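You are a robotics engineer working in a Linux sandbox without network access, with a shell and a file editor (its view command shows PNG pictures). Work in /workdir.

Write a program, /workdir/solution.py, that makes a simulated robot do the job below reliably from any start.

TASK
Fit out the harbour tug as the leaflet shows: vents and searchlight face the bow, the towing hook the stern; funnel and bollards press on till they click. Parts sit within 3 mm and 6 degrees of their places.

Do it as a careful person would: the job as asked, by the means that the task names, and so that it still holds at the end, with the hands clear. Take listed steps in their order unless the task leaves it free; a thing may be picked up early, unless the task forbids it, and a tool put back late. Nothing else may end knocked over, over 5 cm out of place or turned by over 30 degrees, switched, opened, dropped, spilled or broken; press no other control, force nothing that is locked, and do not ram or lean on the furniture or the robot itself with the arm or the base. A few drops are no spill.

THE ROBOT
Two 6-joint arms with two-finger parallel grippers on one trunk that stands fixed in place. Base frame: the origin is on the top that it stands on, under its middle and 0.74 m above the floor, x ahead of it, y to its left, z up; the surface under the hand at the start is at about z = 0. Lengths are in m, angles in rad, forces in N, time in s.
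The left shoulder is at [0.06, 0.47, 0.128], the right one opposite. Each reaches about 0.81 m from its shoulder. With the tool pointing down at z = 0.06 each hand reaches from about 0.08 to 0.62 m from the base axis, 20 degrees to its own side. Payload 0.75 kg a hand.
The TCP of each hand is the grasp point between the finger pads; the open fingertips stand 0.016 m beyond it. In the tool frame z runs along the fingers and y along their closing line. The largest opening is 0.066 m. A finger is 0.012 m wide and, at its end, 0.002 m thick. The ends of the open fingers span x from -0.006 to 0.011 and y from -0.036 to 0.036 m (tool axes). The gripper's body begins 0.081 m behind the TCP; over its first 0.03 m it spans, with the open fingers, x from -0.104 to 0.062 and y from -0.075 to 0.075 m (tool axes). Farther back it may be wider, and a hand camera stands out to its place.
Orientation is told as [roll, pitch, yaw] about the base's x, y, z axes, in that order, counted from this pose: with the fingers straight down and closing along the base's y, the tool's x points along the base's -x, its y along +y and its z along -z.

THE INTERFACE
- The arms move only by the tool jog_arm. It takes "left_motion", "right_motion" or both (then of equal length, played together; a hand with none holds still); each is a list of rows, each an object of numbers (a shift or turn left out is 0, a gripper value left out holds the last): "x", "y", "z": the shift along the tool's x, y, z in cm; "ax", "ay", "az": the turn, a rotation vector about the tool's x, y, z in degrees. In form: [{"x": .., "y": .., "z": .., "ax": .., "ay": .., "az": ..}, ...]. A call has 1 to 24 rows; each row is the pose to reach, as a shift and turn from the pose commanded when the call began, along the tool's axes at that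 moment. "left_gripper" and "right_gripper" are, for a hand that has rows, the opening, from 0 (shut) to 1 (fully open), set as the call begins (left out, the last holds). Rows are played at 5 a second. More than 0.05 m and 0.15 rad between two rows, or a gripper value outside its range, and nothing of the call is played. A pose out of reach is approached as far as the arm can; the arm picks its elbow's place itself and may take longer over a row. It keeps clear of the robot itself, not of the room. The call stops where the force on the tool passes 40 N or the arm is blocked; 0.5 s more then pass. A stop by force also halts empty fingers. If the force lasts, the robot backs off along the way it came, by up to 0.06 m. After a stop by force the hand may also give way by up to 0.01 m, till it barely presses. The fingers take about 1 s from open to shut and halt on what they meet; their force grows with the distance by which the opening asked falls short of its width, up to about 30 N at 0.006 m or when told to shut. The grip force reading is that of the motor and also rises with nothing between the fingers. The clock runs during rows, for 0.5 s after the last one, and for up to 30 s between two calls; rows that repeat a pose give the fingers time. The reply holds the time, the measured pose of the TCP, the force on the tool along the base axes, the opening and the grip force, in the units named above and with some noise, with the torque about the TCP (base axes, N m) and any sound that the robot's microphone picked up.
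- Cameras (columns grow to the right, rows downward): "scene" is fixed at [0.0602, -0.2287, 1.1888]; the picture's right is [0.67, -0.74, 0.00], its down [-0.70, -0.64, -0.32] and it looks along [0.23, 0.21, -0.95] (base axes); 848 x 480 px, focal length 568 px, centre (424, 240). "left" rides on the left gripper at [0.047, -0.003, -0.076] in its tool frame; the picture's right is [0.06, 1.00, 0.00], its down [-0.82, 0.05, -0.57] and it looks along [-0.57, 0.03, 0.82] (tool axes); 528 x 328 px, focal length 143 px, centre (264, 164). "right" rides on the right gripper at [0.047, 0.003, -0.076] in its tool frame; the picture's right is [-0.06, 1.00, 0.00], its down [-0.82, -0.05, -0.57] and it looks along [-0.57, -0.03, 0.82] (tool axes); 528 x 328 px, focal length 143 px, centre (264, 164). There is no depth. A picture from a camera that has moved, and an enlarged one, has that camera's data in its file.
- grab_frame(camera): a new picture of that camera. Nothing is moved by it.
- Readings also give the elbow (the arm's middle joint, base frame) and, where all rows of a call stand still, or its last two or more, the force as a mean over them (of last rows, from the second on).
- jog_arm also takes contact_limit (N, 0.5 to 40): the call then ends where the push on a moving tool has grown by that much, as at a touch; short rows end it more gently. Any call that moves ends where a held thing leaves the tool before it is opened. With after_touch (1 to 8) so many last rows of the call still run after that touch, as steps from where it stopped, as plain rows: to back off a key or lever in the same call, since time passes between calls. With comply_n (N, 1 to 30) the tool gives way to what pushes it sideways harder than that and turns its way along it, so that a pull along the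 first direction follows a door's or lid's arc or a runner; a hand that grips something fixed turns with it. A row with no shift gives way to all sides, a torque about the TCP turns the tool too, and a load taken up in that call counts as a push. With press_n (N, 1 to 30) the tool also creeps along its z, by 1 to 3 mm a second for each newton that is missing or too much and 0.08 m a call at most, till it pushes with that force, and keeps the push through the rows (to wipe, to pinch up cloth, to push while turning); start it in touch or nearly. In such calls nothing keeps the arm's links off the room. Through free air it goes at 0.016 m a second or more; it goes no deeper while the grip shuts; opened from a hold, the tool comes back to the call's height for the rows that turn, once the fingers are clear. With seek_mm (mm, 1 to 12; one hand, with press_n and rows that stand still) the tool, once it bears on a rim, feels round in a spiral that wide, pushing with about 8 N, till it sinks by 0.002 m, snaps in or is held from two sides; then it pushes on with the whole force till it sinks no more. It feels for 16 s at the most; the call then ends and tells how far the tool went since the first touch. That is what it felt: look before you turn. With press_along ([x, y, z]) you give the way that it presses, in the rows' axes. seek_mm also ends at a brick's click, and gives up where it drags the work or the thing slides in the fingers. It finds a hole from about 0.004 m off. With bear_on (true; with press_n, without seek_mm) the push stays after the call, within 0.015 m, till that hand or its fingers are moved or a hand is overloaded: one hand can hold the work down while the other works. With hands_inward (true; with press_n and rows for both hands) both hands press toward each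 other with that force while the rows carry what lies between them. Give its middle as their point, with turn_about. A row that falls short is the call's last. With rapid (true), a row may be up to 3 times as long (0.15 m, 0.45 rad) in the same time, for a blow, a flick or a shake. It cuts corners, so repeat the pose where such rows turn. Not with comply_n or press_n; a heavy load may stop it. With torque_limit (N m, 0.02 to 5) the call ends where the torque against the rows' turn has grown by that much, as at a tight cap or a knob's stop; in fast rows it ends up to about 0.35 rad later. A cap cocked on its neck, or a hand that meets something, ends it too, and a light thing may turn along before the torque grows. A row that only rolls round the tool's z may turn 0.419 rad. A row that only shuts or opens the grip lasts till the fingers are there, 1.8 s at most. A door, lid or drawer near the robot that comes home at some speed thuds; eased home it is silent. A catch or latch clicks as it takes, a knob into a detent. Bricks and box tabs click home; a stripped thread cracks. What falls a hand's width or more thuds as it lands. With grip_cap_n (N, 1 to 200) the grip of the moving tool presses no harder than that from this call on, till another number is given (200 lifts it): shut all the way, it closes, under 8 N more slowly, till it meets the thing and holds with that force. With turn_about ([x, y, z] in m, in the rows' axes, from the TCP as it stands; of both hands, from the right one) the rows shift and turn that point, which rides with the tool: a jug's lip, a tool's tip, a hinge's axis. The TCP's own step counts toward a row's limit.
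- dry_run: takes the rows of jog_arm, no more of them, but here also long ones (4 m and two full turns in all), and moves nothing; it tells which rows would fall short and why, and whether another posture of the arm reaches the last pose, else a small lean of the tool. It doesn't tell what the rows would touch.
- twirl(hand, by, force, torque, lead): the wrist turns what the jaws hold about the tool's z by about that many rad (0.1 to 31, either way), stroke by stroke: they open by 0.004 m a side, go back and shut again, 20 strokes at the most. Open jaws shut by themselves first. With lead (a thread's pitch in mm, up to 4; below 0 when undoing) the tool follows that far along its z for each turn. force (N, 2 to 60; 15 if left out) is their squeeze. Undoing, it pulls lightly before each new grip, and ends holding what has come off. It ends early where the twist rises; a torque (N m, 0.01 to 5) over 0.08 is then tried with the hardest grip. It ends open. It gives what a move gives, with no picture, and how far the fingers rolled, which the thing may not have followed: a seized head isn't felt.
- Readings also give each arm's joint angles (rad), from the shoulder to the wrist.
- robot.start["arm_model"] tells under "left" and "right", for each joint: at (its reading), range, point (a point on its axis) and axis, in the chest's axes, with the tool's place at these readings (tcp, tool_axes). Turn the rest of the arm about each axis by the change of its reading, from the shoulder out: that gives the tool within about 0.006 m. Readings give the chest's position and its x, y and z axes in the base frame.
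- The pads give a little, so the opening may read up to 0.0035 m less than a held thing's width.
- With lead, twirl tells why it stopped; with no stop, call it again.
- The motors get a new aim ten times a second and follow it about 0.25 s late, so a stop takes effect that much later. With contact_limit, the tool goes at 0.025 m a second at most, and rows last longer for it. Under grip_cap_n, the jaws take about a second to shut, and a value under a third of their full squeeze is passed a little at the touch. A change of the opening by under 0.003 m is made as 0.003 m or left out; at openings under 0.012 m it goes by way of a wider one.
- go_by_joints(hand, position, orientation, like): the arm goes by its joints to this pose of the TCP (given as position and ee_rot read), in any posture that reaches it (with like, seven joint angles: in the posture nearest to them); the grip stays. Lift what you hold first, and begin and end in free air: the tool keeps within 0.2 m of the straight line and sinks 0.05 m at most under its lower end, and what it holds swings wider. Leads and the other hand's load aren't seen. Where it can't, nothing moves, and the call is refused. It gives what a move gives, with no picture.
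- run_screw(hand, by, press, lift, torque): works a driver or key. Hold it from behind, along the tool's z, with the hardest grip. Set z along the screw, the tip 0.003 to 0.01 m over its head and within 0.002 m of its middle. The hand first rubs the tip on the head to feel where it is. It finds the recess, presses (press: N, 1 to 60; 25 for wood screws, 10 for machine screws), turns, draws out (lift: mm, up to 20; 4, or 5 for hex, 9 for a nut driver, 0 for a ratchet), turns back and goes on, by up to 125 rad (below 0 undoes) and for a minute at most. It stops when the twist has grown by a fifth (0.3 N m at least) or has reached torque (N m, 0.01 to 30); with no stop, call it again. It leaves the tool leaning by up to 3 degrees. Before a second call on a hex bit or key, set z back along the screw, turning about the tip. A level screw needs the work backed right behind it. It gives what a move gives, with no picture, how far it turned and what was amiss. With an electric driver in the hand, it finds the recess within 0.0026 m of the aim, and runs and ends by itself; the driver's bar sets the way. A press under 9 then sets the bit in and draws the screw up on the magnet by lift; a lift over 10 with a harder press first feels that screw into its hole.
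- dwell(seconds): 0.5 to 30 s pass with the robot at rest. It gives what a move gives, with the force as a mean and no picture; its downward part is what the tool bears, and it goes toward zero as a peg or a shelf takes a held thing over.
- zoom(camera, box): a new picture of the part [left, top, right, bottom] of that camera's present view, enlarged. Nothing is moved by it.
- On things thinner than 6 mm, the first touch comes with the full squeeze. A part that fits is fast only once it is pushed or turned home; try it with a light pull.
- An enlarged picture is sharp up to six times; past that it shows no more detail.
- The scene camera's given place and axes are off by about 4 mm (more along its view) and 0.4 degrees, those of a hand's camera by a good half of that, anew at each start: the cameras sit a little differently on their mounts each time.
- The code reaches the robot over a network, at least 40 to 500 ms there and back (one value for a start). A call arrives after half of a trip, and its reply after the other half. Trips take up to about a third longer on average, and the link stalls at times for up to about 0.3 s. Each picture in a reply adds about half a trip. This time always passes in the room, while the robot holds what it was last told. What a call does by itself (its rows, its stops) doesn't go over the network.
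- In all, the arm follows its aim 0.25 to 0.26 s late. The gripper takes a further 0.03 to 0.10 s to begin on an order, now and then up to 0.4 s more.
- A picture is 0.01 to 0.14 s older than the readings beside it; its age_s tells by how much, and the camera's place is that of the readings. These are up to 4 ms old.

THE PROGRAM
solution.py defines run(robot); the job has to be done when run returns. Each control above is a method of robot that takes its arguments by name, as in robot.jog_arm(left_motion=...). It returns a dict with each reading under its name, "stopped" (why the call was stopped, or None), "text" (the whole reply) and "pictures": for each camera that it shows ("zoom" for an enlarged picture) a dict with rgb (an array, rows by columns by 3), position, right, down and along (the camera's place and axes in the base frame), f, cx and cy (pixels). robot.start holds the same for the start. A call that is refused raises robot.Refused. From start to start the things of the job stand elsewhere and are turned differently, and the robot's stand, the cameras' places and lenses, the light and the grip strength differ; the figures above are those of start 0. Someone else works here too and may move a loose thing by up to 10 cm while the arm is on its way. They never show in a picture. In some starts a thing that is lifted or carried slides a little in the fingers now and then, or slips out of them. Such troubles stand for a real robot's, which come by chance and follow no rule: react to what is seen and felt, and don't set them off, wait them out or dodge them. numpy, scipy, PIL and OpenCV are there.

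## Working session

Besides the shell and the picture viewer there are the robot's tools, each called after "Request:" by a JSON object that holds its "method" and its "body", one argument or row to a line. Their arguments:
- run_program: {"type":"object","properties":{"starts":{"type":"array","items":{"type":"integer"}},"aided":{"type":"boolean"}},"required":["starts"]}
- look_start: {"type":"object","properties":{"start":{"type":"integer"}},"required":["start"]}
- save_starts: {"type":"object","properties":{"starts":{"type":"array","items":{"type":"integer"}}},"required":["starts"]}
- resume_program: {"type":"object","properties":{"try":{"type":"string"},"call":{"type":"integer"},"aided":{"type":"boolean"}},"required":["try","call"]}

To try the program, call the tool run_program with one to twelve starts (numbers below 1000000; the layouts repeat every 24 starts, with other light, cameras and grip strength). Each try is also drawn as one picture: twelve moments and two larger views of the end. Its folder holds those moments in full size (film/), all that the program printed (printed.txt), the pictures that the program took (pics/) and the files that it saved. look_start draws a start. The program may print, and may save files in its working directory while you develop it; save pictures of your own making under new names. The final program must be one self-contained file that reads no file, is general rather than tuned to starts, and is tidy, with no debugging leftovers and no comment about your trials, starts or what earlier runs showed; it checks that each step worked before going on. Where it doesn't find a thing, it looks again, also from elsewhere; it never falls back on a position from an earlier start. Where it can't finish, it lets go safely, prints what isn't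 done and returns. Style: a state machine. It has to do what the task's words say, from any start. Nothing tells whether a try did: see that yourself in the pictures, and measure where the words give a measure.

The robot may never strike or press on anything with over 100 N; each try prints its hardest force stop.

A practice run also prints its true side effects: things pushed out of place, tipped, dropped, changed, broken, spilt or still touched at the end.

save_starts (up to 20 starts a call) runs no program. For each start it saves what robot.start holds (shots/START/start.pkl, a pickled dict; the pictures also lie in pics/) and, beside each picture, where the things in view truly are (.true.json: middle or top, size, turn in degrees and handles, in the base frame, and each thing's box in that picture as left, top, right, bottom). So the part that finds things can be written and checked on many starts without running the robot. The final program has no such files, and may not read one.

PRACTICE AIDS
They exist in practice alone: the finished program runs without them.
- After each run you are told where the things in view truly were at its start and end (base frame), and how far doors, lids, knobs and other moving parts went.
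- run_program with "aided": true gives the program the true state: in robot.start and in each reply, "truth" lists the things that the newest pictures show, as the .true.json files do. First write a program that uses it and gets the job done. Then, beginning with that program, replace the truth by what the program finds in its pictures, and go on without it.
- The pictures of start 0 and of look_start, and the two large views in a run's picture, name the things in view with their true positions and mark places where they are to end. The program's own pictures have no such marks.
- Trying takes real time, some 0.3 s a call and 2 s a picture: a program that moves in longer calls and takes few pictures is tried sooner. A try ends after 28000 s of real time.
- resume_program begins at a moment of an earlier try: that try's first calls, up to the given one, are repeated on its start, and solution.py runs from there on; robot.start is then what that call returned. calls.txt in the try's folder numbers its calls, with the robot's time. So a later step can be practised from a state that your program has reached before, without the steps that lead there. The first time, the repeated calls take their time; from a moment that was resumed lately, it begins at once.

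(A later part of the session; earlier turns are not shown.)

```bash
cd /workdir && cat src/l_job.py
```

```text
# ---------------------------------------------------------------- the job


class Job:
    """The state machine: each state does one step, checks it, and gives the next state."""

    MOST_TRIES, MOST_PRESSES, MOST_SEARCHES, MOST_TROUBLES = 16, 5, 4, 40
    BUILT_OVER = (2, 3, 7, 8)

    def __init__(self, robot):
        self.rig = Rig(robot, self.hear)
        self.site = Site(self.rig)
        self.arms = list(self.rig.arms.values())
        self.slot = self.move = self.thing = self.arm = self.seat = self.hunch = None
        self.searches = self.troubles = self.repeats = self.pecks = 0
        self.upset = self.quitting = False
        self.stations, self.fits, self.last_seen = [], [], None

    def hear(self, snapped):
        """Notes that the clicking part nearest to a hand has snapped home, or has popped off again."""
        def distance(slot):
            return min(gap(arm.pose(), self.site.place_of(slot))[0] for arm in self.arms)
        if self.site.hull_start is not None:
            slot = min((slot for slot in self.site.slots if slot.kind.clicks), key=distance)
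            slot.clicked, slot.reviewed = snapped, False

    def wake(self):
        for arm in self.arms:
            arm.take_up()
        for arm in self.arms:
            park(self.site, arm)
        return self.find_hull

    def find_hull(self):
        """Looks for the hull from above, or else with the hands' cameras."""
        site = self.site
        if site.find_hull(self.rig.shoot("scene")):
            return self.measure
        for arm in self.arms:
            travel(site, arm, arm.chain.solve(tool_at([0.33, arm.chain.base[1, 3] / 4, 0.3], 0))[0])
            if site.find_hull(self.rig.shoot(arm.side)):
                return self.measure
        return self.give_up

    def measure(self):
        """Finds the leaflet's stand, and how the arms' readings are off."""
        site = self.site
        for arm in self.arms:
            park(site, arm)
        shot = self.rig.shoot("scene")
        site.find_leaflet(shot)
        site.learn_from_hull(self.rig.shoot("scene", apply(site.hull(), HULL.box), 0.03))
        for arm in self.arms:
            calibrate(site, arm)
            park(site, arm)
        site.find_leaflet(shot)
        self.last_seen = site.hull()[:3, 3]
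        return self.survey

    def survey(self):
        """Looks over the whole table from above."""
        site = self.site
        for arm in self.arms:
            park(site, arm)
        site.unseen = table_points(site)
        scan(site, "scene", self.upset)
        return self.inspect

    def inspect(self):
        """Takes a hand's camera to one part that is unsure, or to one place that has been hidden."""
        site = self.site
        unsure = [thing for thing in site.loose() if not thing.sure and len(thing.eyes) < 3]
        if unsure:
            thing = min(unsure, key=lambda thing: min(np.linalg.norm(thing.middle() - arm.pose()[:3, 3]) for arm in self.arms))
            arm = look_at(site, apply(thing.pose, thing.model.points[::5]), 0.19 + 0.05 * bool(site.missing()), [thing], thing.eyes)
            thing.eyes.append(self.rig.eye(arm.side if arm else "scene")[:3, 3])
        elif site.missing() and len(site.unseen):
            near = np.linalg.norm(site.unseen[:, None] - site.unseen, axis=2) < 0.07
            best = np.argmax(near.sum(1) / (0.3 + np.linalg.norm(site.unseen - self.last_seen, axis=1)) ** 4)
            arm = look_at(site, site.unseen[near[best]], 0.25)
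            site.unseen = site.unseen[np.linalg.norm(site.unseen - site.unseen[best], axis=1) > 0.03]
        else:
            return self.choose
        if arm:
            scan(site, arm.side, self.upset)
        return self.inspect

    def look_about(self):
        """Looks for a part near the hand, when it isn't where it was thought to be."""
        site, thing = self.site, self.thing
        if thing in site.things:
            site.things.remove(thing)
        self.last_seen = thing.middle()
        self.stations = deck_stations(site, self.last_seen, 0.16) if self.last_seen[2] > 0.07 else []
        scan(site, self.arm.side, self.upset)
        return self.search_deck

    def search_deck(self):
        """Looks for missing parts on one stretch of the deck."""
        site = self.site
        if not site.missing():
            return self.inspect
        if not self.stations:
            return self.survey
        points = self.stations.pop(0)
        arm = look_at(site, points, 0.2, [slot.thing for slot in site.fitted()], slant=0.25 * self.searches)
        if arm:
            site.learn_from_hull(self.rig.zoom(arm.side, *CLEAR_OF_FINGERS))
            take_stock_aboard(site, self.rig.shoot(arm.side, points, 0.02))
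        return self.search_deck

    def choose(self):
        """Turns to the next slot, once the parts that it would cover have had a second look."""
        site, self.thing, self.move = self.site, None, None
        slot = next((slot for slot in site.slots if not slot.thing), None)
        due = [done for done in site.fitted() if not done.reviewed
               and (not slot or done.step < slot.step and (done.step in self.BUILT_OVER or done.wants_click()))]
        if self.quitting or not slot and not due:
            return self.finish
        self.slot = due[0] if due else slot
        if due:
            return self.review
        if slot.kind in site.missing() and self.searches < self.MOST_SEARCHES:
            self.searches, self.upset = self.searches + 1, True
            self.stations = deck_stations(site, self.last_seen, 1.0)
            return self.search_deck
        slot.tries += 1
        return self.plan_move if site.loose(slot.kind) and slot.tries <= self.MOST_TRIES else self.give_up

    def plan_move(self):
        """Plans the next move: one that keeps a later part within reach, or else one for the slot."""
        site, kind, tries, move = self.site, self.slot.kind, self.slot.tries, None
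        for thing in site.loose() if self.slot.step > 2 else ():
            if not move and not thing.vetted and thing.kind is not kind:
                move = forestall(site, thing)
                thing.vetted = not move or tries > 5
        if not move:
            move, cost, self.slot = plan(site, kind)
            for thing in site.loose(kind) if cost > 3 * EASY_COST else ():
                other = make_room(site, thing) or (None if move else fetch(site, thing))
                if other:
                    move = other
                    break
            if not move or move.take.cost > HARD_COST and tries % 3 or tries % 5 == 0:
                things = [move.thing] if move else site.loose(kind)
                move = next(filter(None, (shove_aside(site, thing) for thing in things if not thing.aboard())), move)
        if not move:
            for thing in site.loose(kind):
                thing.sure, thing.eyes = thing.aboard(), []
            return self.inspect
        self.move, self.thing, self.arm, self.repeats, self.hunch = move, move.thing, move.arm, 0, None
        return self.shove if isinstance(move, Shove) else self.approach

    def shove(self):
        """Slides a part that the fingers can't get round to a freer place."""
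        site, thing, arm, take = self.site, self.thing, self.arm, self.move.take
        go_above(site, take, take.empty, take.opening)
        before = thing.middle()
        if look_again(site, self.rig.shoot(arm.side, thing.corners(), 0.03), thing):
            if np.linalg.norm(thing.middle() - before) > 5 * MM:
                return self.choose
            self.upset = True
            for shift in [0.01 * unit(take.empty), 0 * UP] + take.loaded:
                go(arm, shifted(take.tool, shift), 0.008)
        return self.look_about

    def approach(self):
        """Takes the hand near the part, and has a last look at how that lies."""
        site, thing, move, planned = self.site, self.thing, self.move, self.move.take
        go_above(site, planned, planned.empty, planned.opening)
        held, room = inverse(thing.pose) @ planned.tool, Room(site.solids([thing]))
        tight = room.for_hand(planned.tool[None], planned.opening)[0]
        if not look_again(site, self.rig.shoot(self.arm.side, thing.corners(), 0.03), thing):
            return self.look_about
        tool, room = thing.pose @ held, Room(site.solids([thing]))
        take = Stance(room, thing.kind, thing.pose).best_access(self.arm, tool[None], [planned.grip], move.width)
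        self.repeats += 1
        if not take or take.cost > planned.cost + EASY_COST or self.repeats > 3:
            shift, turn = gap(tool, planned.tool)
            if shift > 4 * MM or turn > 5 * DEG or room.for_hand(planned.tool[None], planned.opening)[0] < tight - 3 * MM:
                return self.choose
            planned.tool = shifted(planned.tool, apply(tool, PAD[:3, 3]) - apply(planned.tool, PAD[:3, 3]))
            return self.pick
        shift, turn = gap(shifted(take.tool, take.empty), shifted(planned.tool, planned.empty))
        move.take = take
        return self.approach if shift > 0.012 or turn > 0.15 else self.pick

    def pick(self):
        thing, arm, take = self.thing, self.arm, self.move.take
        go(arm, shifted(take.tool, take.empty))
        if not grasp(take, thing, self.move.width):
            self.upset = True
            arm.shunned.append(take.tool)
            arm.set_fingers(take.opening)
            go(arm, shifted(take.tool, take.empty))
            return self.look_about
        thing.holder, arm.load, self.repeats = arm, thing, 0
        for shift in take.loaded:
            go(arm, shifted(take.tool, shift))
        return self.carry

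    def carry(self):
        """Takes the part to just over its target, or over the open table if it sits badly in the fingers."""
        move, arm = self.move, self.arm
        self.repeats += 1
        leave = self.repeats < 5 and move.target.access_with(arm, self.thing.grip, move.width)
        if not leave or leave.cost > move.leave.cost + 2 * EASY_COST:
            move.target, leave = place_for_load(self.site, arm, move.width) or way_back(self.site, move)
        move.leave = leave
        go_above(self.site, leave, leave.loaded[-1])
        return self.align

    def align(self):
        """Looks at how the part sits in the fingers, and at where it is to go."""
        site, move, arm, thing = self.site, self.move, self.arm, self.thing
        if is_empty(arm, move.width):
            raise Trouble("the part is gone from the fingers")
        study_grip(site, arm)
        shift, turn = gap(move.leave.grip, thing.grip)
        if (shift > 4 * MM or turn > 6 * DEG) and self.repeats < 6:
            return self.carry
        self.seat = move.leave.tool @ move.leave.grip
        if move.target.seated:
            self.seat = study_ground(site, arm, self.slot) @ inverse(move.target.pose) @ self.seat
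            self.hunch, self.pecks = (self.hunch, self.pecks) if self.hunch else (Hunch(), 0)
            return self.insert
        take_stock(site, self.rig.shoot(arm.side, apply(self.seat, thing.model.box), 0.04))
        room = Room(site.solids())
        if min(room.for_load(self.seat[None], thing.model), room.for_hand(move.leave.tool[None], move.leave.opening)) < LEAST_ROOM:
            self.repeats = max(self.repeats, 5)
            return self.carry if self.repeats < 8 else self.set_down
        return self.set_down

    def set_down(self):
        thing, arm = self.thing, self.arm
        tool = self.seat @ inverse(thing.grip)
        go(arm, shifted(tool, 0.008 * UP))
        bear_down(arm, shifted(tool, -MM * UP), 1.0, 0.006)
        thing.pose, thing.cov = self.seat, level_doubt(self.seat, 3, 0.5, 0.4, 4)
        thing.moves, thing.vetted, thing.holder = thing.moves + 1, True, None
        self.let_go(0.0)
        return self.choose

    def insert(self):
        """Makes one try at the seat; after a miss the grip is looked at anew."""
        site, thing, arm, slot = self.site, self.thing, self.arm, self.slot
        self.pecks += 1
        if try_seat(site, arm, slot, self.seat, self.hunch, 5.0 if thing.kind.clicks else 5.0 + min(2 * slot.tries, 8)):
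            site.fit_into(slot, thing)
            self.fits = []
            self.let_go(1.5)
            return self.verify
        study_grip(site, arm)
        shift, turn = gap(self.move.leave.grip, thing.grip)
        if self.pecks % 6 and shift < 4 * MM and turn < 6 * DEG:
            return self.insert
        go(arm, shifted(arm.pose(), 0.02 * UP))
        arm.take_up()
        if self.pecks >= 12 + 2 * min(slot.tries, 4):
            arm.shunned.append(self.move.leave.tool)
            self.repeats = 5
        return self.carry

    def let_go(self, force):
        """Opens the fingers while the part bears on its seat with no more than a force, and draws the hand away."""
        arm, leave = self.arm, self.move.leave
        arm.load = None
        go(arm, arm.pose(), push=-force * UP)
        here = arm.pose()
        arm.set_fingers(leave.opening)
        if gap(here, arm.pose())[0] > 1.5 * MM:
            ease_to(arm, here, (1.0, 1.0, 1.0), 2)
        go(arm, shifted(here, leave.empty))

    def review(self):
        """Goes for a second look at a fitted part, from a side that shows its height."""
        site, thing = self.site, self.slot.thing
        self.thing, self.slot.reviewed, thing.eyes, self.fits = thing, True, [], []
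        if not seen_aslant(site, self.arm, thing):
            self.arm = look_at(site, apply(thing.pose, thing.model.points[::5]), 0.18, [thing], slant=0.7) or self.arm
        return self.verify

    def verify(self):
        """Looks whether the part sits in its place, and again from elsewhere if it doesn't seem to."""
        site, thing, slot = self.site, self.thing, self.slot
        if self.fits:
            self.arm = look_at(site, apply(thing.pose, thing.model.points[::5]), 0.17, [thing], thing.eyes, 0.6) or self.arm
        self.seat = study_ground(site, self.arm, slot)
        shot = self.rig.shoot(self.arm.side, apply(self.seat, thing.model.box), 0.014)
        fit, seated = study_seated(site, shot, thing, self.seat)
        thing.eyes.append(shot.pose()[:3, 3])
        self.fits.append(fit)
        if not seated:
            if len(self.fits) == 1 and self.move and not borne_out(fit):
                return self.feel
            return self.verify if len(self.fits) < 3 else self.mend
        play = np.clip((inverse(self.seat) @ fit.pose)[:3, 3], -MM, MM) * [0.6, 0.6, 0]
        thing.pose, self.searches = site.place_of(slot) @ frame(play), 0
        return self.press if slot.wants_click() and slot.presses < self.MOST_PRESSES else self.choose

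    def feel(self):
        """Shuts the fingers that have just let go of a part, in case it has stayed on one of them."""
        thing, arm = self.thing, self.arm
        arm.set_fingers(0.0)
        if is_empty(arm, self.move.width):
            arm.set_fingers(self.move.leave.opening)
            return self.verify
        self.slot.clear()
        thing.slot, thing.holder, arm.load, self.repeats = None, arm, thing, 0
        return self.carry

    def mend(self):
        """Decides what is to be done about a part that isn't in its place."""
        thing, slot, fit = self.thing, self.slot, max(self.fits, key=lambda fit: fit.support)
        if borne_out(fit) and on_its_stud(thing.kind, self.seat, fit.pose) and slot.presses < 2:
            return self.press
        slot.clear()
        thing.slot, self.upset = None, True
        if not borne_out(fit):
            return self.look_about
        thing.pose, thing.cov = fit.pose, level_doubt(fit.pose, 1, 1, 2, 2)
        return self.choose

    def press(self):
        """Presses a part home with the shut fingertips."""
        site, thing, slot = self.site, self.thing, self.slot
        slot.presses, thing.eyes, self.fits, self.move = slot.presses + 1, [], [], None
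        access = way_to_press(site, thing)
        if access:
            self.arm = arm = access.arm
            go_above(site, access, access.empty, 0.0)
            tool = shifted(access.tool, apply(study_ground(site, arm, slot), thing.kind.crown) - apply(thing.pose, thing.kind.crown))
            ease_to(arm, shifted(tool, (thing.kind.entry + 3 * MM) * UP), (0.8, 0.8, 1.5), 3)
            bear_down(arm, tool, 4.0)
            press_home(arm, slot, 27 + 3 * slot.presses if thing.kind.clicks else 20)
            go(arm, shifted(tool, 0.01 * UP))
            go(arm, shifted(tool, access.empty))
            arm.set_fingers(FULL_OPENING / 2)
            if slot.wants_click():
                arm.shunned.append(access.tool)
        return self.verify

    def recover(self):
        """Gets the arms going again after a step went wrong."""
        site, arm, thing = self.site, self.arm, self.thing
        self.troubles += 1
        self.quitting |= self.troubles > self.MOST_TROUBLES
        if self.troubles > self.MOST_TROUBLES + 6:
            return self.report
        if arm and arm.load:
            self.rig.call("dwell", seconds=1.0)
            if is_empty(arm, self.move.width):
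                thing.pose, thing.holder, arm.load = arm.pose() @ thing.grip, None, None
                return self.find_dropped
        for one in self.arms:
            if one.adrift:
                back_off(site, one)
        if arm and arm.load:
            arm.shunned.append(self.move.leave.tool)
            self.repeats = max(self.repeats, 5 * self.quitting)
            return self.carry
        if self.quitting:
            return self.finish
        if self.last_seen is None:
            return self.find_hull if site.hull_start is None else self.measure
        if thing and thing.slot:
            return self.verify
        if self.move:
            self.move.arm.shunned.append(self.move.take.tool)
        return self.inspect

    def find_dropped(self):
        """Frees the hand from which a part has slipped; over its seat, the part may have fallen into place."""
        thing, arm, slot = self.thing, self.arm, self.slot
        self.upset = True
        self.site.things.remove(thing)
        for one in self.arms:
            back_off(self.site, one)
        arm.set_fingers(FULL_OPENING)
        if not self.move.target.seated or np.linalg.norm((thing.pose - self.move.target.pose)[:2, 3]) > 0.01:
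            return self.look_about
        self.site.things.append(thing)
        self.site.fit_into(slot, thing)
        self.fits, self.move = [], None
        return self.verify

    def give_up(self):
        self.quitting = True
        return self.finish

    def finish(self):
        for arm in self.arms:
            park(self.site, arm)
        return self.report

    def report(self):
        undone = [slot.kind.name + (" (no click was heard)" if slot.thing else "")
                  for slot in self.site.slots if not slot.thing or slot.wants_click()]
        print("Not fitted: " + ", ".join(undone) if undone else "The tug is fitted out.")


def run(robot):
    job = Job(robot)
    state = job.wake
    while state:
        try:
            state = state()
        except (Trouble, ValueError, IndexError, cv2.error):
            state = job.recover
```

```bash
cd /workdir && cat src/a_geom.py src/e_arm.py src/f_rig.py
```

```text
import itertools
import re

import cv2
import numpy as np
from scipy.spatial import ConvexHull, cKDTree
from scipy.spatial.transform import Rotation

# ---------------------------------------------------------------- geometry

MM = 1e-3
DEG = np.pi / 180
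UP = np.array([0.0, 0.0, 1.0])


def unit(v):
    v = np.asarray(v, float)
    return v / np.maximum(np.linalg.norm(v, axis=-1, keepdims=True), 1e-12)


def rot_x(a):
    c, s = np.cos(a), np.sin(a)
    return np.array([[1, 0, 0], [0, c, -s], [0, s, c]])


def rot_y(a):
    c, s = np.cos(a), np.sin(a)
    return np.array([[c, 0, s], [0, 1, 0], [-s, 0, c]])


def rot_z(a):
    c, s = np.cos(a), np.sin(a)
    return np.array([[c, -s, 0], [s, c, 0], [0, 0, 1]])


def spin(axis, angles):
    """Rotation matrices about one coordinate axis."""
    i, j = (axis + 1) % 3, (axis + 2) % 3
    R = np.zeros(np.shape(angles) + (3, 3))
    R[..., axis, axis] = 1
    R[..., i, i] = R[..., j, j] = np.cos(angles)
    R[..., j, i] = np.sin(angles)
    R[..., i, j] = -R[..., j, i]
    return R


def frames(positions, axes):
    T = np.zeros(np.broadcast_shapes(np.shape(positions)[:-1], np.shape(axes)[:-2]) + (4, 4))
    T[..., :3, :3], T[..., :3, 3], T[..., 3, 3] = axes, positions, 1
    return T


def frame(position=(0, 0, 0), axes=None):
    """A pose as a 4 x 4 matrix."""
    T = np.eye(4)
    T[:3, 3] = position
    if axes is not None:
        T[:3, :3] = axes
    return T


def inverse(T):
    return frame(-T[:3, :3].T @ T[:3, 3], T[:3, :3].T)


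def apply(T, points):
    return np.asarray(points) @ T[:3, :3].T + T[:3, 3]


def shifted(T, by):
    """The pose T moved by a vector of the outer frame."""
    return frame(T[:3, 3] + by, T[:3, :3])


def from_twist(twist):
    return frame(twist[:3], cv2.Rodrigues(np.array(twist[3:], float))[0])


def to_twist(T):
    return np.r_[T[:3, 3], Rotation.from_matrix(T[:3, :3]).as_rotvec()]


def gap(A, B):
    """Distance and angle between two poses."""
    twist = to_twist(inverse(A) @ B)
    return np.linalg.norm(twist[:3]), np.linalg.norm(twist[3:])


def blend(A, B, share):
    return A @ from_twist(to_twist(inverse(A) @ B) * share)


def skew(v):
    return np.array([[0, -v[2], v[1]], [v[2], 0, -v[0]], [-v[1], v[0], 0]])


def adjoint(T):
    """Carries a small twist from the inner frame of T to its outer frame."""
    R = T[:3, :3]
    return np.block([[R, skew(T[:3, 3]) @ R], [np.zeros((3, 3)), R]])


def spread(shift, turn):
    """Covariance of a twist from its deviations in mm and degrees."""
    return np.diag(np.r_[np.ones(3) * shift * MM, np.ones(3) * turn * DEG] ** 2)


def heading(v):
    return np.arctan2(v[1], v[0])


def wrap(angle, period=2 * np.pi):
    return (angle + period / 2) % period - period / 2


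# ---------------------------------------------------------------- the arms

SIDES = ("left", "right")
DOWNWARD = np.diag([-1.0, 1.0, -1.0])
UPPER_ARM, FOREARM, HAND = np.array([0.0595, 0.0, 0.3]), 0.3, 0.2
FULL_OPENING = 0.066
JOINT_STIFFNESS = np.array([40.0, 140.0, 180.0, 45.0, 50.0, 8.0])
# By how much a joint's aim must lead it: constant, per N m of weight, and the same two for its friction.
USUAL_LEAD = 1e-3 * np.array([[0, 0, 2.0, 0], [0, -2.5, 4.5, 1.25], [0, -2.1, 3.0, 1.0],
                              [0, -5.0, 3.3, 1.0], [0, -5.0, 4.5, 1.0], [0, 0, 2.5, 0]])
# How far the motors' aim strays from the one given, and the share of that which lasts from one move to the next.
STRAY, STRAY_KEPT = 1.2 * MM, 0.9


class Trouble(Exception):
    """A step did not go as it should."""


class Chain:
    """The kinematics of one arm; angles and poses may come in stacks."""

    def __init__(self, model, chest):
        self.sense = np.sign(model["axis"][0][2])
        self.base = frame(np.add(chest, model["point"][1]))
        self.limits = np.delete(model["range"], 2, 0) + [0.1, -0.1]

    def links(self, q):
        """Places and axes of the six joints, and the tool's pose."""
        q = np.asarray(q, float)
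        at, R = np.broadcast_to(self.base[:3, 3], q.shape[:-1] + (3,)), self.base[:3, :3]
        places, axes = [], []
        steps = (0 * UP, UPPER_ARM, FOREARM * UP, 0 * UP, 0 * UP, HAND * UP)
        for j, (axis, step) in enumerate(zip((2, 1, 1, 2, 1, 2), steps)):
            sense = self.sense if axis == 2 else 1
            R = R @ spin(axis, sense * q[..., j])
            places.append(at)
            axes.append(sense * R[..., axis])
            at = at + R @ step
        return np.stack(places, -2), np.stack(axes, -2), frames(at, R)

    def pose(self, q):
        return self.links(q)[2]

    @staticmethod
    def bends(out, up):
        """The shoulder's and the elbow's angles that put the wrist that far out from the shoulder and above it."""
        length, crook = np.linalg.norm(UPPER_ARM), np.arctan2(UPPER_ARM[0], UPPER_ARM[2])
        bend = np.arccos(np.clip((out ** 2 + up ** 2 - length ** 2 - FOREARM ** 2) / (2 * length * FOREARM), -1, 1))
        lift = np.arctan2(out, up) - crook - np.arctan2(FOREARM * np.sin(bend), length + FOREARM * np.cos(bend))
        return lift, bend + crook

    def raised(self, q, height, drawn_in):
        """A posture like q with the tool that high, and the wrist drawn by a share toward mid reach.

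        Without a share, the arm swings up from its shoulder."""
        places, _, tool = self.links(q)
        if not drawn_in and tool[2, 3] >= height:
            return q
        postures, rise = np.tile(q, (33, 1)), np.linspace(0, 0.32, 33)
        if drawn_in is None:
            postures[:, 1] -= 2 * rise
        else:
            wrist = places[3] - places[0]
            out, up = np.hypot(*wrist[:2]), wrist[2] + rise
            out = np.minimum(out + drawn_in * (0.3 - out), np.sqrt(np.maximum(0.585 ** 2 - up ** 2, 0.04)))
            postures[:, 1], postures[:, 2] = self.bends(out, up)
            postures[:, 4] = np.clip(q[4] - np.cos(q[3]) * (postures - q)[:, 1:3].sum(1), 0.3, max(q[4], 1.6))
        heights = self.pose(postures)[:, 2, 3]
        return postures[np.argmax(heights >= min(height, heights.max()))]

    def solve(self, T):
        """Joint angles for tool poses, and how far they stay from every limit (below 0: out of reach)."""
        T = inverse(self.base) @ T
        wrist = T[..., :3, 3] - HAND * T[..., :3, 2]
        swing, out = np.arctan2(wrist[..., 1], wrist[..., 0]), np.hypot(wrist[..., 0], wrist[..., 1])
        lift, elbow = self.bends(out, wrist[..., 2])
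        M = np.swapaxes(spin(2, swing) @ spin(1, lift + elbow), -1, -2) @ T[..., :3, :3]
        q = np.stack([self.sense * swing, lift, elbow, self.sense * np.arctan2(M[..., 1, 2], M[..., 0, 2]),
                      np.arccos(np.clip(M[..., 2, 2], -1, 1)),
                      self.sense * np.arctan2(M[..., 2, 1], -M[..., 2, 0])], -1)
        slack = np.minimum(q - self.limits[:, 0], self.limits[:, 1] - q).min(-1)
        others = (elbow - 0.5, q[..., 4] - 0.25, 2.0 - np.abs(q[..., 3]), 2.3 - np.abs(swing), 3 * (out - 0.12))
        return q, np.min([slack, *others], 0)

    def jacobian(self, q):
        """The tool's speed and spin in the base frame for each joint."""
        places, axes, T = self.links(q)
        return np.swapaxes(np.concatenate([np.cross(axes, T[..., None, :3, 3] - places), axes], -1), -1, -2)

    def weight(self, q):
        """Roughly the torque that the arm's own weight puts on each joint."""
        places, axes, T = self.links(q)
        masses = ((1, 0.8, places[..., 1:3, :].mean(-2)), (2, 0.75, places[..., 2:4, :].mean(-2)),
                  (5, 0.9, T[..., :3, 3] - 0.11 * T[..., :3, 2] - 0.01 * T[..., :3, 0]))
        return sum((np.arange(6) <= last) * (np.cross(centre[..., None, :] - places, -9.81 * mass * UP) * axes).sum(-1)
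                   for last, mass, centre in masses)


class Arm:
    """Moves one arm along true joint angles, allowing for its offsets, its sag and its friction."""

    def __init__(self, rig, side):
        self.rig, self.side = rig, side
        start = rig.robot.start
        self.motors, self.chain = (Chain(start["arm_model"][side], start["chest position"]) for _ in range(2))
        self.mount = inverse(self.told_pose()) @ camera_pose(start["pictures"][side])
        self.aim = self.told_pose()
        doubt = np.tile([1.0, 0.6, 1.0, 0.3], (6, 1))
        doubt[3:, 1] = 3.0
        self.habits = np.r_[USUAL_LEAD.ravel(), np.zeros(3)]
        self.habits_cov = np.diag(np.r_[1e-3 * doubt.ravel(), [STRAY] * 3] ** 2)
        self.load, self.adrift, self.shunned = None, True, []

    def told_pose(self):
        reading = self.rig.reading
        axes = Rotation.from_euler("xyz", reading[self.side + "_ee_rot"]).as_matrix() @ DOWNWARD
        return frame(reading[self.side + "_position"], axes)

    def told_joints(self):
        return self.motors.solve(self.told_pose())[0]

    def joints(self):
        q = self.told_joints()
        return q + self.rig.errors.of_joints(self, q)

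    def pose(self):
        return self.chain.pose(self.joints())

    def lens(self):
        """The camera's pose in the tool frame."""
        return self.mount @ from_twist(self.rig.errors.of_mount(self))

    def opening(self):
        return self.rig.reading[self.side + "_grip_width"]

    def pushes_down(self):
        return self.rig.reading[self.side + "_force"][2]

    def lead_terms(self, q, sense):
        weight = self.chain.weight(q)
        return np.stack([np.ones_like(weight), weight, sense, sense * np.abs(weight)], -1)

    def forget_stray(self, kept):
        scale = np.r_[np.ones(24), [kept] * 3]
        self.habits = scale * self.habits
        self.habits_cov = np.outer(scale, scale) * self.habits_cov + np.diag(1 - scale ** 2) * STRAY ** 2

    def learn_habits(self, sense, stuck):
        """Learns how the joints trail their aims, from those that turned or stuck as a move through free air ended."""
        q = self.told_joints()
        terms, lead = self.lead_terms(q, sense), self.motors.solve(self.aim)[0] - q
        yields = np.linalg.inv(self.motors.jacobian(q))[:, :3]
        for j in np.nonzero(sense)[0]:
            row = np.r_[np.outer(np.eye(6)[j], terms[j]).ravel(), -yields[j]]
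            pull = self.habits_cov @ row
            doubt, miss = row @ pull + 0.0025 ** 2, lead[j] - row @ self.habits
            if miss ** 2 < 14 * doubt and (not stuck[j] or miss * sense[j] > 0):
                self.habits = self.habits + pull * miss / doubt
                self.habits_cov = self.habits_cov - np.outer(pull, pull) / doubt

    def take_up(self):
        """Gives the arm a known aim, a little above where it stands."""
        self.aim, self.adrift = shifted(self.told_pose(), 0.02 * UP), False
        self.rig.call("go_by_joints", hand=self.side, position=self.aim[:3, 3].tolist(),
                      orientation=Rotation.from_matrix(self.aim[:3, :3] @ DOWNWARD).as_euler("xyz").tolist(),
                      like=self.rig.reading[self.side + "_joint angles"])

    def play(self, aims, opening=None, **options):
        """Sends poses to the motors as rows; tells why the arm was stopped, if it was."""
        if opening is not None:
            options[self.side + "_gripper"] = float(np.clip(opening / FULL_OPENING, 0, 1))
        while len(aims):
            rows, last = [], self.aim
            for aim in aims[:24]:
                twist = to_twist(inverse(self.aim) @ aim)
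                if rows and np.linalg.norm(twist[3:]) > 2.6:
                    break
                rows.append(dict(zip(("x", "y", "z", "ax", "ay", "az"), np.r_[twist[:3] * 100, twist[3:] / DEG].tolist())))
                last = aim
            reading = self.rig.call("jog_arm", **{self.side + "_motion": rows}, **options)
            self.aim, aims = last, aims[len(rows):]
            if reading["stopped"] or "out of reach" in reading["text"]:
                for arm in self.rig.arms.values():
                    arm.aim, arm.adrift = arm.told_pose(), True
                return reading["stopped"] or "the arm fell short"
        return None

    def follow(self, path, pace=0.04, push=None, opening=None, rest=0, **options):
        """Goes along true joint angles at pace m a row; push is a force to bear on something with at the end."""
        if self.adrift:
            raise Trouble("the arm was stopped")
        here, path = self.told_joints(), np.atleast_2d(path)
        path = np.r_[[here], path - self.rig.errors.of_joints(self, path)]
        sense = np.clip(np.diff(path, axis=0) / 0.0015, -1, 1)
        for k in range(1, len(sense)):
            sense[k] = np.where(np.abs(sense[k]) < 1, np.clip(sense[k - 1] + 2 * sense[k], -1, 1), sense[k])
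        self.forget_stray(STRAY_KEPT ** (1 + len(sense) / 6))
        aims = path[1:] + (self.lead_terms(path[1:], sense) * self.habits[:24].reshape(6, 4)).sum(-1)
        if push is not None:
            aims[-1] += self.chain.jacobian(path[-1])[:3].T @ push / JOINT_STIFFNESS
        aims = np.r_[[self.motors.solve(shifted(self.aim, self.habits[24:]))[0]], aims]
        fine = np.concatenate([np.linspace(a, b, int(np.abs(b - a).max() / 0.02) + 2)[1:] for a, b in zip(aims, aims[1:])])
        fine = np.r_[aims[:1], fine]
        poses = self.motors.pose(fine)
        turn = Rotation.from_matrix(np.swapaxes(poses[:-1, :3, :3], 1, 2) @ poses[1:, :3, :3]).magnitude()
        shift = np.linalg.norm(np.diff(poses[:, :3, 3], axis=0), axis=1)
        length = np.r_[0, np.cumsum(np.maximum(shift / pace, turn / min(0.14, 8 * pace)) + 1e-9)]
        marks = np.linspace(0, length[-1], int(np.ceil(length[-1])) + 1)[1:]
        rows = self.motors.pose(np.array([np.interp(marks, length, joint) for joint in fine.T]).T)
        rows[:, :3, 3] -= self.habits[24:]
        stopped = self.play(list(rows) + [rows[-1]] * rest, opening, **options)
        if not self.adrift and push is None and not options:
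            turned, least = (self.told_joints() - here, 0.0015) if len(path) < 6 else (path[-1] - path[-4], 0.015)
            stuck = (np.abs(turned) <= least) & (np.abs(path[-1] - here) > 0.002) & (len(path) < 6)
            self.learn_habits(np.where(stuck, np.sign(path[-1] - here), np.sign(turned) * (np.abs(turned) > least)), stuck)
        return stopped

    def straight(self, start, end):
        """Joint angles along a straight line between two tool poses, or None where it leaves the reach."""
        shift, turn = gap(start, end)
        shares = np.linspace(0, 1, int(max(shift / 0.012, turn / 0.08)) + 2)[1:]
        path, slack = self.chain.solve(np.array([blend(start, end, share) for share in shares]))
        jumps = np.abs(np.diff(np.r_[[self.chain.solve(start)[0]], path], axis=0)).max()
        return path if slack.min() > -0.03 and jumps < 0.6 else None

    def slide(self, target, pace=0.02, **options):
        """Takes the tool straight to a pose."""
        path = self.straight(self.pose(), target)
        if path is None:
            raise Trouble("the way leaves the arm's reach")
        return self.follow(path, pace, **options)

    def set_fingers(self, opening, force=200):
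        for _ in range(3):
            if not self.play([self.aim] * (3 + int(abs(opening - self.opening()) / 0.012)), opening, grip_cap_n=force):
                break

# ---------------------------------------------------------------- the robot and what it gets wrong

SAGGING = [1, 2, 4]


class Errors:
    """A running estimate of the joints' offsets and sag, the cameras' mounts and the hull's place."""

    BLOCKS = {"left": slice(0, 21), "right": slice(21, 42), "scene": slice(42, 48), "hull": slice(48, 54)}

    def __init__(self, arms):
        self.arms = arms
        joints = [0.02, 0.012, 0.015, 0.04, 0.025, 0.045]
        arm = np.r_[joints, 0.001, 0.002, 0.004, 3 * MM, 3 * MM, 2 * MM, 0.003, 0.003, 0.001, [2.3 * MM] * 3, [0.2 * DEG] * 3]
        scene = np.r_[4 * MM, 4 * MM, 8 * MM, [0.45 * DEG] * 3]
        hull = np.r_[30 * MM, 30 * MM, 0.3 * MM, 0.03 * DEG, 0.03 * DEG, 4 * DEG]
        self.values, self.cov = np.zeros(54), np.diag(np.r_[arm, arm, scene, hull] ** 2)

    def of(self, name):
        return self.values[self.BLOCKS[name]]

    def of_joints(self, arm, q):
        values = self.of(arm.side)
        return values[:6] + arm.chain.weight(q) * (values[6:9] @ np.eye(6)[SAGGING])

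    def of_mount(self, arm):
        return self.of(arm.side)[15:]

    def learn(self, reach, doubt, twist, left):
        """Takes in a fit: reach tells how the errors move the fitted pose, doubt and left its covariances."""
        gain = self.cov @ reach.T @ np.linalg.inv(doubt)
        self.values = self.values + gain @ twist
        self.cov = self.cov - gain @ (doubt - left) @ gain.T
        for side, arm in self.arms.items():
            arm.chain.base = arm.motors.base @ from_twist(self.of(side)[9:15])


class Shot:
    """A picture, with what the arm read when it was taken."""

    def __init__(self, rig, camera, picture):
        self.rig, self.camera, self.picture, self.view = rig, camera, picture, View(picture)
        self.number = rig.shots = rig.shots + 1
        self.arm = rig.arms.get(camera)
        self.postures = {arm: (arm.joints(), arm.opening()) for arm in rig.arms.values() if arm is not self.arm}
        if self.arm:
            self.told, self.opening = self.arm.told_joints(), self.arm.opening()

    def tool(self):
        return self.arm.chain.pose(self.told + self.rig.errors.of_joints(self.arm, self.told))

    def pose(self):
        if self.arm:
            return self.tool() @ self.arm.lens()
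        return self.view.told @ from_twist(self.rig.errors.of("scene"))

    def sight(self):
        return Camera(self.picture, self.pose())

    def reach(self, T):
        """How the errors move a thing at the pose T, as this picture shows it, in the thing's own frame."""
        reach = np.zeros((6, len(self.rig.errors.values)))
        block = reach[:, Errors.BLOCKS[self.camera]]
        block[:, -6:] = -adjoint(inverse(T) @ self.pose())
        if self.arm:
            joints = -adjoint(inverse(T) @ frame(self.tool()[:3, 3])) @ self.arm.chain.jacobian(self.told)
            block[:, :6], block[:, 6:9] = joints, (joints * self.arm.chain.weight(self.told))[:, SAGGING]
            block[:, 9:15] = -adjoint(inverse(T) @ self.arm.chain.base)
        return reach

    def wobble(self, T):
        """The doubt about a thing's pose that no error accounts for."""
        if not self.arm:
            return spread(0.3, 0.05)
        carry = adjoint(inverse(T) @ self.tool())
        return carry @ spread(0.35, 0.12) @ carry.T

    def doubt(self, T):
        reach = self.reach(T)
        return reach @ self.rig.errors.cov @ reach.T + self.wobble(T)


class Rig:
    """The robot with its latest readings; the listener is told whether each sound was one of snapping on or popping off."""

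    def __init__(self, robot, listener):
        self.robot, self.listener, self.reading, self.shots = robot, listener, dict(robot.start), 0
        self.arms = {side: Arm(self, side) for side in SIDES}
        self.errors = Errors(self.arms)
        self.wide = {name: {key: value for key, value in picture.items() if key != "rgb"}
                     for name, picture in robot.start["pictures"].items()}
        self.shapes = {name: np.array(np.shape(picture["rgb"])[1::-1]) for name, picture in robot.start["pictures"].items()}

    def call(self, control, **arguments):
        try:
            reply = getattr(self.robot, control)(**arguments)
        except self.robot.Refused as refusal:
            raise Trouble(f"{control} was refused: {refusal}") from refusal
        if "pictures" not in reply or not reply["pictures"]:
            self.reading.update(reply)
        for sound in re.findall("snap|click|pop", " ".join(re.findall("^heard.*", reply["text"], re.MULTILINE))):
            self.listener(sound != "pop")
        return reply

    def eye(self, camera):
        if camera in self.arms:
            return self.arms[camera].pose() @ self.arms[camera].lens()
        return camera_pose(self.wide[camera]) @ from_twist(self.errors.of("scene"))

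    def shoot(self, camera, points=None, border=0.0, most=6.0):
        """Takes a picture, enlarged to show the points with a border (m) round them."""
        shape, lens = self.shapes[camera], self.wide[camera]
        if points is not None:
            local = apply(inverse(self.eye(camera)), points)
            scale = lens["f"] / np.maximum(local[:, 2:], 0.02)
            at = local[:, :2] * scale + [lens["cx"], lens["cy"]]
            low, high = np.clip((at - border * scale).min(0), 0, shape), np.clip((at + border * scale).max(0), 0, shape)
            share = max(((high - low) / shape).max(), 1 / most)
            if share < 0.95:
                return self.zoom(camera, (low + high) / 2, share)
        return Shot(self, camera, self.call("grab_frame", camera=camera)["pictures"][camera])

    def zoom(self, camera, middle, share):
        shape = self.shapes[camera]
        corner = np.clip(middle - share * shape / 2, 0, (1 - share) * shape)
        box = np.r_[corner, np.minimum(corner + share * shape, shape)]
        return Shot(self, camera, self.call("zoom", camera=camera, box=box.tolist())["pictures"]["zoom"])
```

```bash
cd /workdir && cat src/g_site.py src/h_moves.py
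```

```text
# ---------------------------------------------------------------- what stands where


def hand_points():
    """Points on the hand with shut fingers, the room that each needs, and the finger (+1, -1) that it rides on."""
    sets = [(np.r_[solid.skin(15 * MM)[0], solid.corners], 6 * MM, 0) for solid in HAND_BODY]
    for k, solid in enumerate(finger_solids(0.0)):
        pitch, room = ((3.2, 0.0), (6.0, 1.0), (11.0, 3.0))[k % 3]
        rim = np.linspace(solid.rings[0], np.roll(solid.rings[0], 1, 0), 4).reshape(-1, 3)
        sets.append((np.r_[solid.skin(pitch * MM)[0], rim], room * MM, 1 if k < 3 else -1))
    return [np.concatenate(column) for column in zip(*[
        (points, np.full(len(points), room), np.full(len(points), side)) for points, room, side in sets])]


HAND_POINTS, HAND_ROOM, HAND_SIDES = hand_points()
HAND_CORNERS = np.concatenate([solid.corners for solid in HAND_BODY[:3]])
HAND_MARKS = np.unique(cKDTree(HAND_POINTS).query(
    [share * corner + (1 - share) * other for solid in HAND_BODY[:3] + finger_solids(0.0)
     for corner, other in zip(*solid.rings) for share in (0, 0.5, 1)])[1])


def hand_at(opening):
    return HAND_POINTS + np.outer(HAND_SIDES, [0, opening / 2, 0])


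def arm_solids(arm, q, opening):
    places, axes, tool = arm.chain.links(q)
    placed = [(solid, tool) for solid in HAND_BODY + finger_solids(opening)]
    for start, end in (places[1:3], places[2:4]):
        along = unit(end - start)
        placed.append((LINK, frame(start, np.c_[np.cross(axes[1], along), axes[1], along])))
    return placed


def off_the_feet(points):
    """How far points are from the zones round the arms' feet into which the robot doesn't take its hands."""
    radial = np.hypot(points[:, 0] - 0.06, np.abs(points[:, 1]) - 0.47) - 0.105
    return np.hypot(np.maximum(radial, 0), np.maximum(points[:, 2] - 0.075, 0)) - 0.014


def carried(poses, points):
    """Points of a moving frame at each of its poses, in one list."""
    return (points @ np.swapaxes(poses[:, :3, :3], 1, 2) + poses[:, None, :3, 3]).reshape(-1, 3)


class Thing:
    """A part of the kit; its pose is in the base frame, and cov is the doubt about it in its own."""

    def __init__(self, kind, pose, cov):
        self.kind, self.model, self.pose, self.cov = kind, kind.model, pose, cov
        self.slot, self.holder, self.grip = None, None, None
        self.sure, self.shown, self.seen, self.eyes = False, 1.0, None, []
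        self.moves, self.vetted = 0, False

    def fallen(self):
        return abs(self.pose[2, 2] - self.kind.usual[0][2, 2]) > 0.2

    def aboard(self):
        return self.middle()[2] > self.model.size.max() / 2 + 0.02

    def middle(self):
        return apply(self.pose, self.model.centre)

    def corners(self):
        return apply(self.pose, self.model.box)


class Site:
    """All that is known to stand on the table."""

    def __init__(self, rig):
        self.rig, self.things, self.greys = rig, [], {}
        self.hull_start = self.leaflet = None
        self.standing, self.slots, self.unseen = standing_things(), kit_slots(), np.zeros((0, 3))

    def loose(self, kind=None):
        return [thing for thing in self.things if not thing.slot and not thing.holder and kind in (None, thing.kind)]

    def slots_for(self, kind):
        return [slot for slot in self.slots if slot.kind is kind and not slot.thing]

    def wanted(self):
        """The kinds of part that are still to be fitted."""
        return list(dict.fromkeys(slot.kind for slot in self.slots if not slot.thing))

    def missing(self):
        return [kind for kind in self.wanted() if len(self.loose(kind)) < len(self.slots_for(kind))]

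    def occupied(self, fit, but=()):
        """Whether a fitted part would stand inside something known."""
        model = fit.kind.model
        return (Cover(self.solids(but)).distance(apply(fit.pose, model.points - 2 * MM * model.normals), MM) < -MM).mean() > 0.2

    def add(self, thing):
        """Lists a part, in place of one that was only glimpsed if that makes too many."""
        glimpsed = [old for old in self.loose(thing.kind) if old.shown < 0.6]
        if glimpsed and thing.kind not in self.missing():
            self.things.remove(min(glimpsed, key=lambda old: old.shown))
        self.things.append(thing)

    def place_of(self, slot):
        bearer = slot.bearer
        ground = self.hull() if not bearer else bearer.thing.pose if bearer.thing else self.place_of(bearer)
        return ground @ slot.place

    def fit_into(self, slot, thing):
        thing.slot, slot.thing, thing.holder, thing.eyes = slot, thing, None, []
        thing.pose, thing.cov = self.place_of(slot), level_doubt(self.place_of(slot), 0.45, 0.3, 0.3, 0.6)

    def hull(self):
        return self.hull_start @ from_twist(self.rig.errors.of("hull"))

    def solids(self, but=(), until=None):
        """Everything that stands about, except the things or models named, or will once a slot's turn has come."""
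        placed = list(self.standing)
        for slot in self.slots[:self.slots.index(until) if until else 0]:
            if not slot.thing:
                placed += slot.kind.model.placed(self.place_of(slot))
        if self.hull_start is not None and HULL not in but:
            placed += HULL.placed(self.hull())
        if self.leaflet is not None and LEAFLET not in but:
            placed += LEAFLET.placed(self.leaflet)
        for thing in self.things:
            if thing not in but and not thing.holder:
                placed += thing.model.placed(thing.pose)
        return placed

    def blockers(self, shot, but=()):
        """What may block the sight in a picture, except the things or models named."""
        blockers = self.solids(but)
        for arm, posture in shot.postures.items():
            blockers += arm_solids(arm, *posture)
        if shot.arm:
            tool, load = shot.tool(), shot.arm.load
            blockers += [(solid, tool) for solid in finger_solids(shot.opening)]
            if load and load not in but:
                blockers += load.model.placed(tool @ load.grip)
        return blockers

    def view(self, shot, but=()):
        return shot.view.put(shot.pose(), self.blockers(shot, but))

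    def find_hull(self, shot):
        """Looks for the planked deck all over the table."""
        view = self.view(shot, [HULL])
        x, y = np.meshgrid(np.arange(0, 0.7, 0.004), np.arange(-0.5, 0.5, 0.004), indexing="ij")
        at = view.project(np.stack([x, y, np.full_like(x, DECK * MM)], -1)).astype(np.float32)
        plan = cv2.remap(view.image, at, None, cv2.INTER_LINEAR) + 1
        tint = np.log(plan / np.median(plan[plan.min(2) > 2], 0))
        warm = ((tint[..., 0] - tint[..., 2] > 0.35) & (tint[..., 0] > 0)).astype(np.uint8)
        _, labels, stats, _ = cv2.connectedComponentsWithStats(cv2.morphologyEx(warm, cv2.MORPH_OPEN, np.ones((3, 3))))
        fits = []
        for label in np.argsort(-stats[1:, cv2.CC_STAT_AREA])[:3] + 1:
            patch = np.c_[x[labels == label], y[labels == label]]
            keel = np.linalg.eigh(np.cov(patch.T))[1][:, 1]
            fits += [locate(HULL, view, frame([*patch.mean(0), 0], rot_z(heading(way))),
                            spread([15, 15, 1], [0.1, 0.1, 4]), 3) for way in (keel, -keel)]
        best = max(fits, key=lambda fit: fit.support, default=None)
        if best and best.support > 0.55:
            self.hull_start = frame([*best.pose[:2, 3], 0], rot_z(heading(best.pose[:3, 0])))
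            self.learn_from_hull(shot)
        return self.hull_start is not None

    def find_leaflet(self, shot):
        view = self.view(shot, [LEAFLET])
        fits = []
        for x in np.arange(0.45, 0.7, 0.06):
            for y in np.arange(-0.3, 0.31, 0.1):
                for yaw in (-0.2, 0.0, 0.2):
                    T = frame([x, y, 0], rot_z(yaw))
                    fits += guesses(LEAFLET, view, T, spread([15, 24, 0.1], [0.01, 0.01, 2.6]), 1500, 1)[0]
        fits = [locate(LEAFLET, view, T, spread([10, 10, 3], [0.3, 0.5, 1.5]), 3, 1500)
                for _, T in sorted(fits, key=lambda found: -found[0])[:8]]
        best = max(fits, key=lambda fit: fit.support * min(fit.count, 150) ** 0.5, default=None)
        if best and best.support > 0.6:
            self.leaflet = frame([*best.pose[:2, 3], 0], rot_z(heading(best.pose[:3, 0])))

    def fitted(self):
        return [slot for slot in self.slots if slot.thing]

    def learn_from_hull(self, shot):
        """Corrects the estimate of the robot's errors by where a picture shows the hull, and gives that pose."""
        errors, T = self.rig.errors, self.hull()
        reach = shot.reach(T)
        reach[:, Errors.BLOCKS["hull"]] = np.eye(6)
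        doubt = reach @ errors.cov @ reach.T + shot.wobble(T)
        fit = locate(HULL, self.view(shot, [HULL]), T, doubt)
        if fit.support > 0.55 and fit.count > 60:
            shown = inverse(shot.pose()) @ fit.pose
            errors.learn(reach, doubt, to_twist(inverse(T) @ fit.pose), fit.cov)
            for thing in self.things:
                if thing.slot:
                    thing.pose = self.hull() @ inverse(T) @ thing.pose
            return shot.pose() @ shown
        return None

    def learn_from_fingers(self, shot):
        """Corrects the estimate of a camera's mount by where its picture shows the fingers."""
        errors, T = self.rig.errors, shot.tool()
        reach = np.zeros((6, len(errors.values)))
        reach[:, Errors.BLOCKS[shot.camera]][:, -6:] = -adjoint(shot.arm.lens())
        doubt = reach @ errors.cov @ reach.T + spread(0.3, 0.1)
        fit = locate(finger_model(shot.opening), shot.view.put(shot.pose()), T, doubt)
        if fit.support > 0.5:
            errors.learn(reach, doubt, to_twist(inverse(T) @ fit.pose), fit.cov)
        return fit


class Room:
    """Tells how much room an arm has among the things that stand about; a load is a model with its grip."""

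    def __init__(self, solids):
        self.cover = Cover(solids)

    def for_points(self, points, most=0.02, floor=True):
        distance = self.cover.distance(points, most)
        return np.minimum(distance, points[:, 2] + 1.2 * MM) if floor else distance

    def for_hand(self, tools, opening, most=0.012, floor=True):
        """The least room for the hand at each of the tool's poses."""
        points, shape = carried(tools, hand_at(opening)), (len(tools), len(HAND_ROOM))
        room = self.for_points(points, most + HAND_ROOM.max(), floor).reshape(shape) - HAND_ROOM
        return np.minimum(room, off_the_feet(points).reshape(shape)).min(1, initial=most)

    def roughly_for_hand(self, tools, openings):
        """The same from a few points on the hand only, with an opening for each pose."""
        points = carried(tools, HAND_POINTS[HAND_MARKS]).reshape(len(tools), len(HAND_MARKS), 3)
        points += np.outer(openings / 2, HAND_SIDES[HAND_MARKS])[..., None] * tools[:, None, :3, 1]
        points, shape = points.reshape(-1, 3), points.shape[:2]
        room = self.for_points(points, 0.012).reshape(shape) - HAND_ROOM[HAND_MARKS]
        return np.minimum(room, off_the_feet(points).reshape(shape)).min(1)

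    def for_load(self, poses, model, most=0.012, floor=True):
        return self.for_points(carried(poses, model.points[::3]), most, floor).reshape(len(poses), -1).min(1)

    def for_links(self, arm, path, most=0.012):
        """The least room that the forearm and the upper arm have, and that they leave the hand, at each posture."""
        places, _, tools = arm.chain.links(path)
        upper, fore = np.linspace(places[:, 1], places[:, 2], 11), np.linspace(places[:, 2], places[:, 3], 11)
        points = np.r_[upper[6:], fore]
        room = self.for_points(points.reshape(-1, 3), most + 0.04).reshape(len(points), -1).min(0) - 0.04
        hand = carried(tools, HAND_CORNERS).reshape(len(path), -1, 1, 3)
        for link, radius in ((upper, 0.045), (fore[:-1], 0.028)):
            room = np.minimum(room, np.linalg.norm(hand - link.swapaxes(0, 1)[:, None], axis=-1).min((1, 2)) - radius)
        return room

    def along(self, arm, path, opening, load=None, most=0.012):
        """The least room for the arm and its load at each posture."""
        tools = arm.chain.pose(path)
        room = np.minimum(self.for_hand(tools, opening, most), self.for_links(arm, path, most))
        return np.minimum(room, self.for_load(tools @ load[1], load[0], most)) if load else room


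class Router:
    """Finds ways for an arm that keep the wanted room, or gain it on leaving the postures at their ends."""

    def __init__(self, room, arm, ends, opening, load, wanted):
        self.room, self.arm, self.ends, self.hand, self.wanted = room, arm, np.array(ends), (opening, load, wanted), wanted
        self.rooms, self.places = room.along(arm, self.ends, *self.hand), arm.chain.pose(self.ends)[:, :3, 3]

    def leg(self, a, b):
        """Joint angles along the direct way between two postures, or None if it isn't free."""
        path = np.linspace(a, b, int(np.abs(b - a) @ [25, 25, 18, 9, 9, 5]) + 2)
        away = np.linalg.norm(self.arm.chain.pose(path)[:, None, :3, 3] - self.places, axis=2)
        needed = np.minimum((self.rooms + 10 * self.wanted * away).min(1), self.wanted) - 2 * MM
        return path if a is b or (self.room.along(self.arm, path, *self.hand) > needed).all() else None

    def ways_up(self, q, height):
        for drawn_in in (0.0, None, 0.7):
            path = self.leg(q, self.arm.chain.raised(q, height, drawn_in))
            if path is not None:
                yield path

    def route(self):
        """Joint angles of a way that arches over what lies between the two ends, or None."""
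        start, end = self.ends
        if np.linalg.norm(self.places[0, :2] - self.places[1, :2]) < 0.08 and self.leg(start, end) is not None:
            return self.leg(start, end)[1:]
        for height in (0.13, 0.17, 0.21, 0.25, 0.3, 0.36):
            for up, down in itertools.product(self.ways_up(start, height), self.ways_up(end, height)):
                across = self.leg(up[-1], down[-1])
                if across is not None:
                    return np.r_[up[1:], across[1:], down[-2::-1]]
        return None

# ---------------------------------------------------------------- getting about and looking

SIGHT = unit([-0.2, 0.0, 1.0])
CLEAR_OF_FINGERS = (np.array([264, 93]), 0.57)


def tool_at(position, yaw, pitch=0.0):
    return frame(position, rot_z(yaw) @ rot_y(pitch) @ DOWNWARD)


def parked(arm):
    return arm.chain.solve(tool_at([0.25, np.sign(arm.chain.base[1, 3]) * 0.5, 0.35], 0))[0]


def effort(start, ends):
    """Roughly the seconds that the way from one posture to others takes."""
    return (np.abs(ends - start) * [2.5, 2.5, 2.0, 1.4, 1.4, 1.4]).max(-1)


def route(site, arm, posture, opening=None):
    room, load = Room(site.solids()), arm.load and (arm.load.model, arm.load.grip)
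    for wanted in (0.02, 0.012, 0.006, 0.003):
        path = Router(room, arm, (arm.joints(), posture), max(opening or 0, arm.opening()), load, wanted).route()
        if path is not None:
            return path
    return None


def travel(site, arm, posture, opening=None):
    """Takes an arm through free air to a posture, with the other arm out of its way."""
    for other in site.rig.arms.values():
        if other is not arm and not np.array_equal(posture, parked(arm)):
            park(site, other)
    path = route(site, arm, posture, opening)
    if path is None:
        raise Trouble("there is no free way")
    stopped = arm.follow(path, opening=opening)
    if stopped:
        raise Trouble(stopped)


def park(site, arm):
    if np.abs(arm.joints() - parked(arm)).max() > 0.2:
        travel(site, arm, parked(arm))


def viewpoints(site, arm, eye, target, spins=np.arange(12) * np.pi / 6):
    """The postures that hold the camera at the eye with the target in view, the nearest first."""
    def basis(sight):
        across = unit(np.cross(sight, [1, 0.01, 0]))
        return np.c_[np.cross(across, sight), across, sight]
    axes = basis(unit(target - eye)) @ spin(2, spins) @ basis(SIGHT).T
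    postures, slack = arm.chain.solve(frames(eye - axes @ arm.lens()[:3, 3], axes))
    postures = postures[slack > 0.02]
    if len(postures):
        postures = postures[Room(site.solids()).along(arm, postures, FULL_OPENING, None, 0.02) > 0.015]
    return postures[np.argsort(effort(arm.joints(), postures))]


def calibrate(site, arm):
    """Looks at the hull in several postures, which shows how the arm's readings are off."""
    site.learn_from_fingers(site.rig.zoom(arm.side, np.array([264, 160]), 0.45))
    end = np.sign(apply(inverse(site.hull()), arm.chain.base[:3, 3])[0])
    for along, twist, pitch, distance in ((0.15, 0, 0, 0.22), (0.1, 2.2, 0.3, 0.19), (0.05, 0.6, -0.3, 0.21),
                                          (0.12, -1.8, 0.2, 0.18)):
        target = apply(site.hull(), [end * along, 0, DECK * MM])
        tool = tool_at(target, heading(target - arm.chain.base[:3, 3]) + end * twist, pitch)
        posture, slack = arm.chain.solve(tool @ frame(-arm.lens()[:3, 3] - distance * SIGHT))
        if slack > 0:
            travel(site, arm, posture)
            site.learn_from_hull(site.rig.zoom(arm.side, *CLEAR_OF_FINGERS))
```

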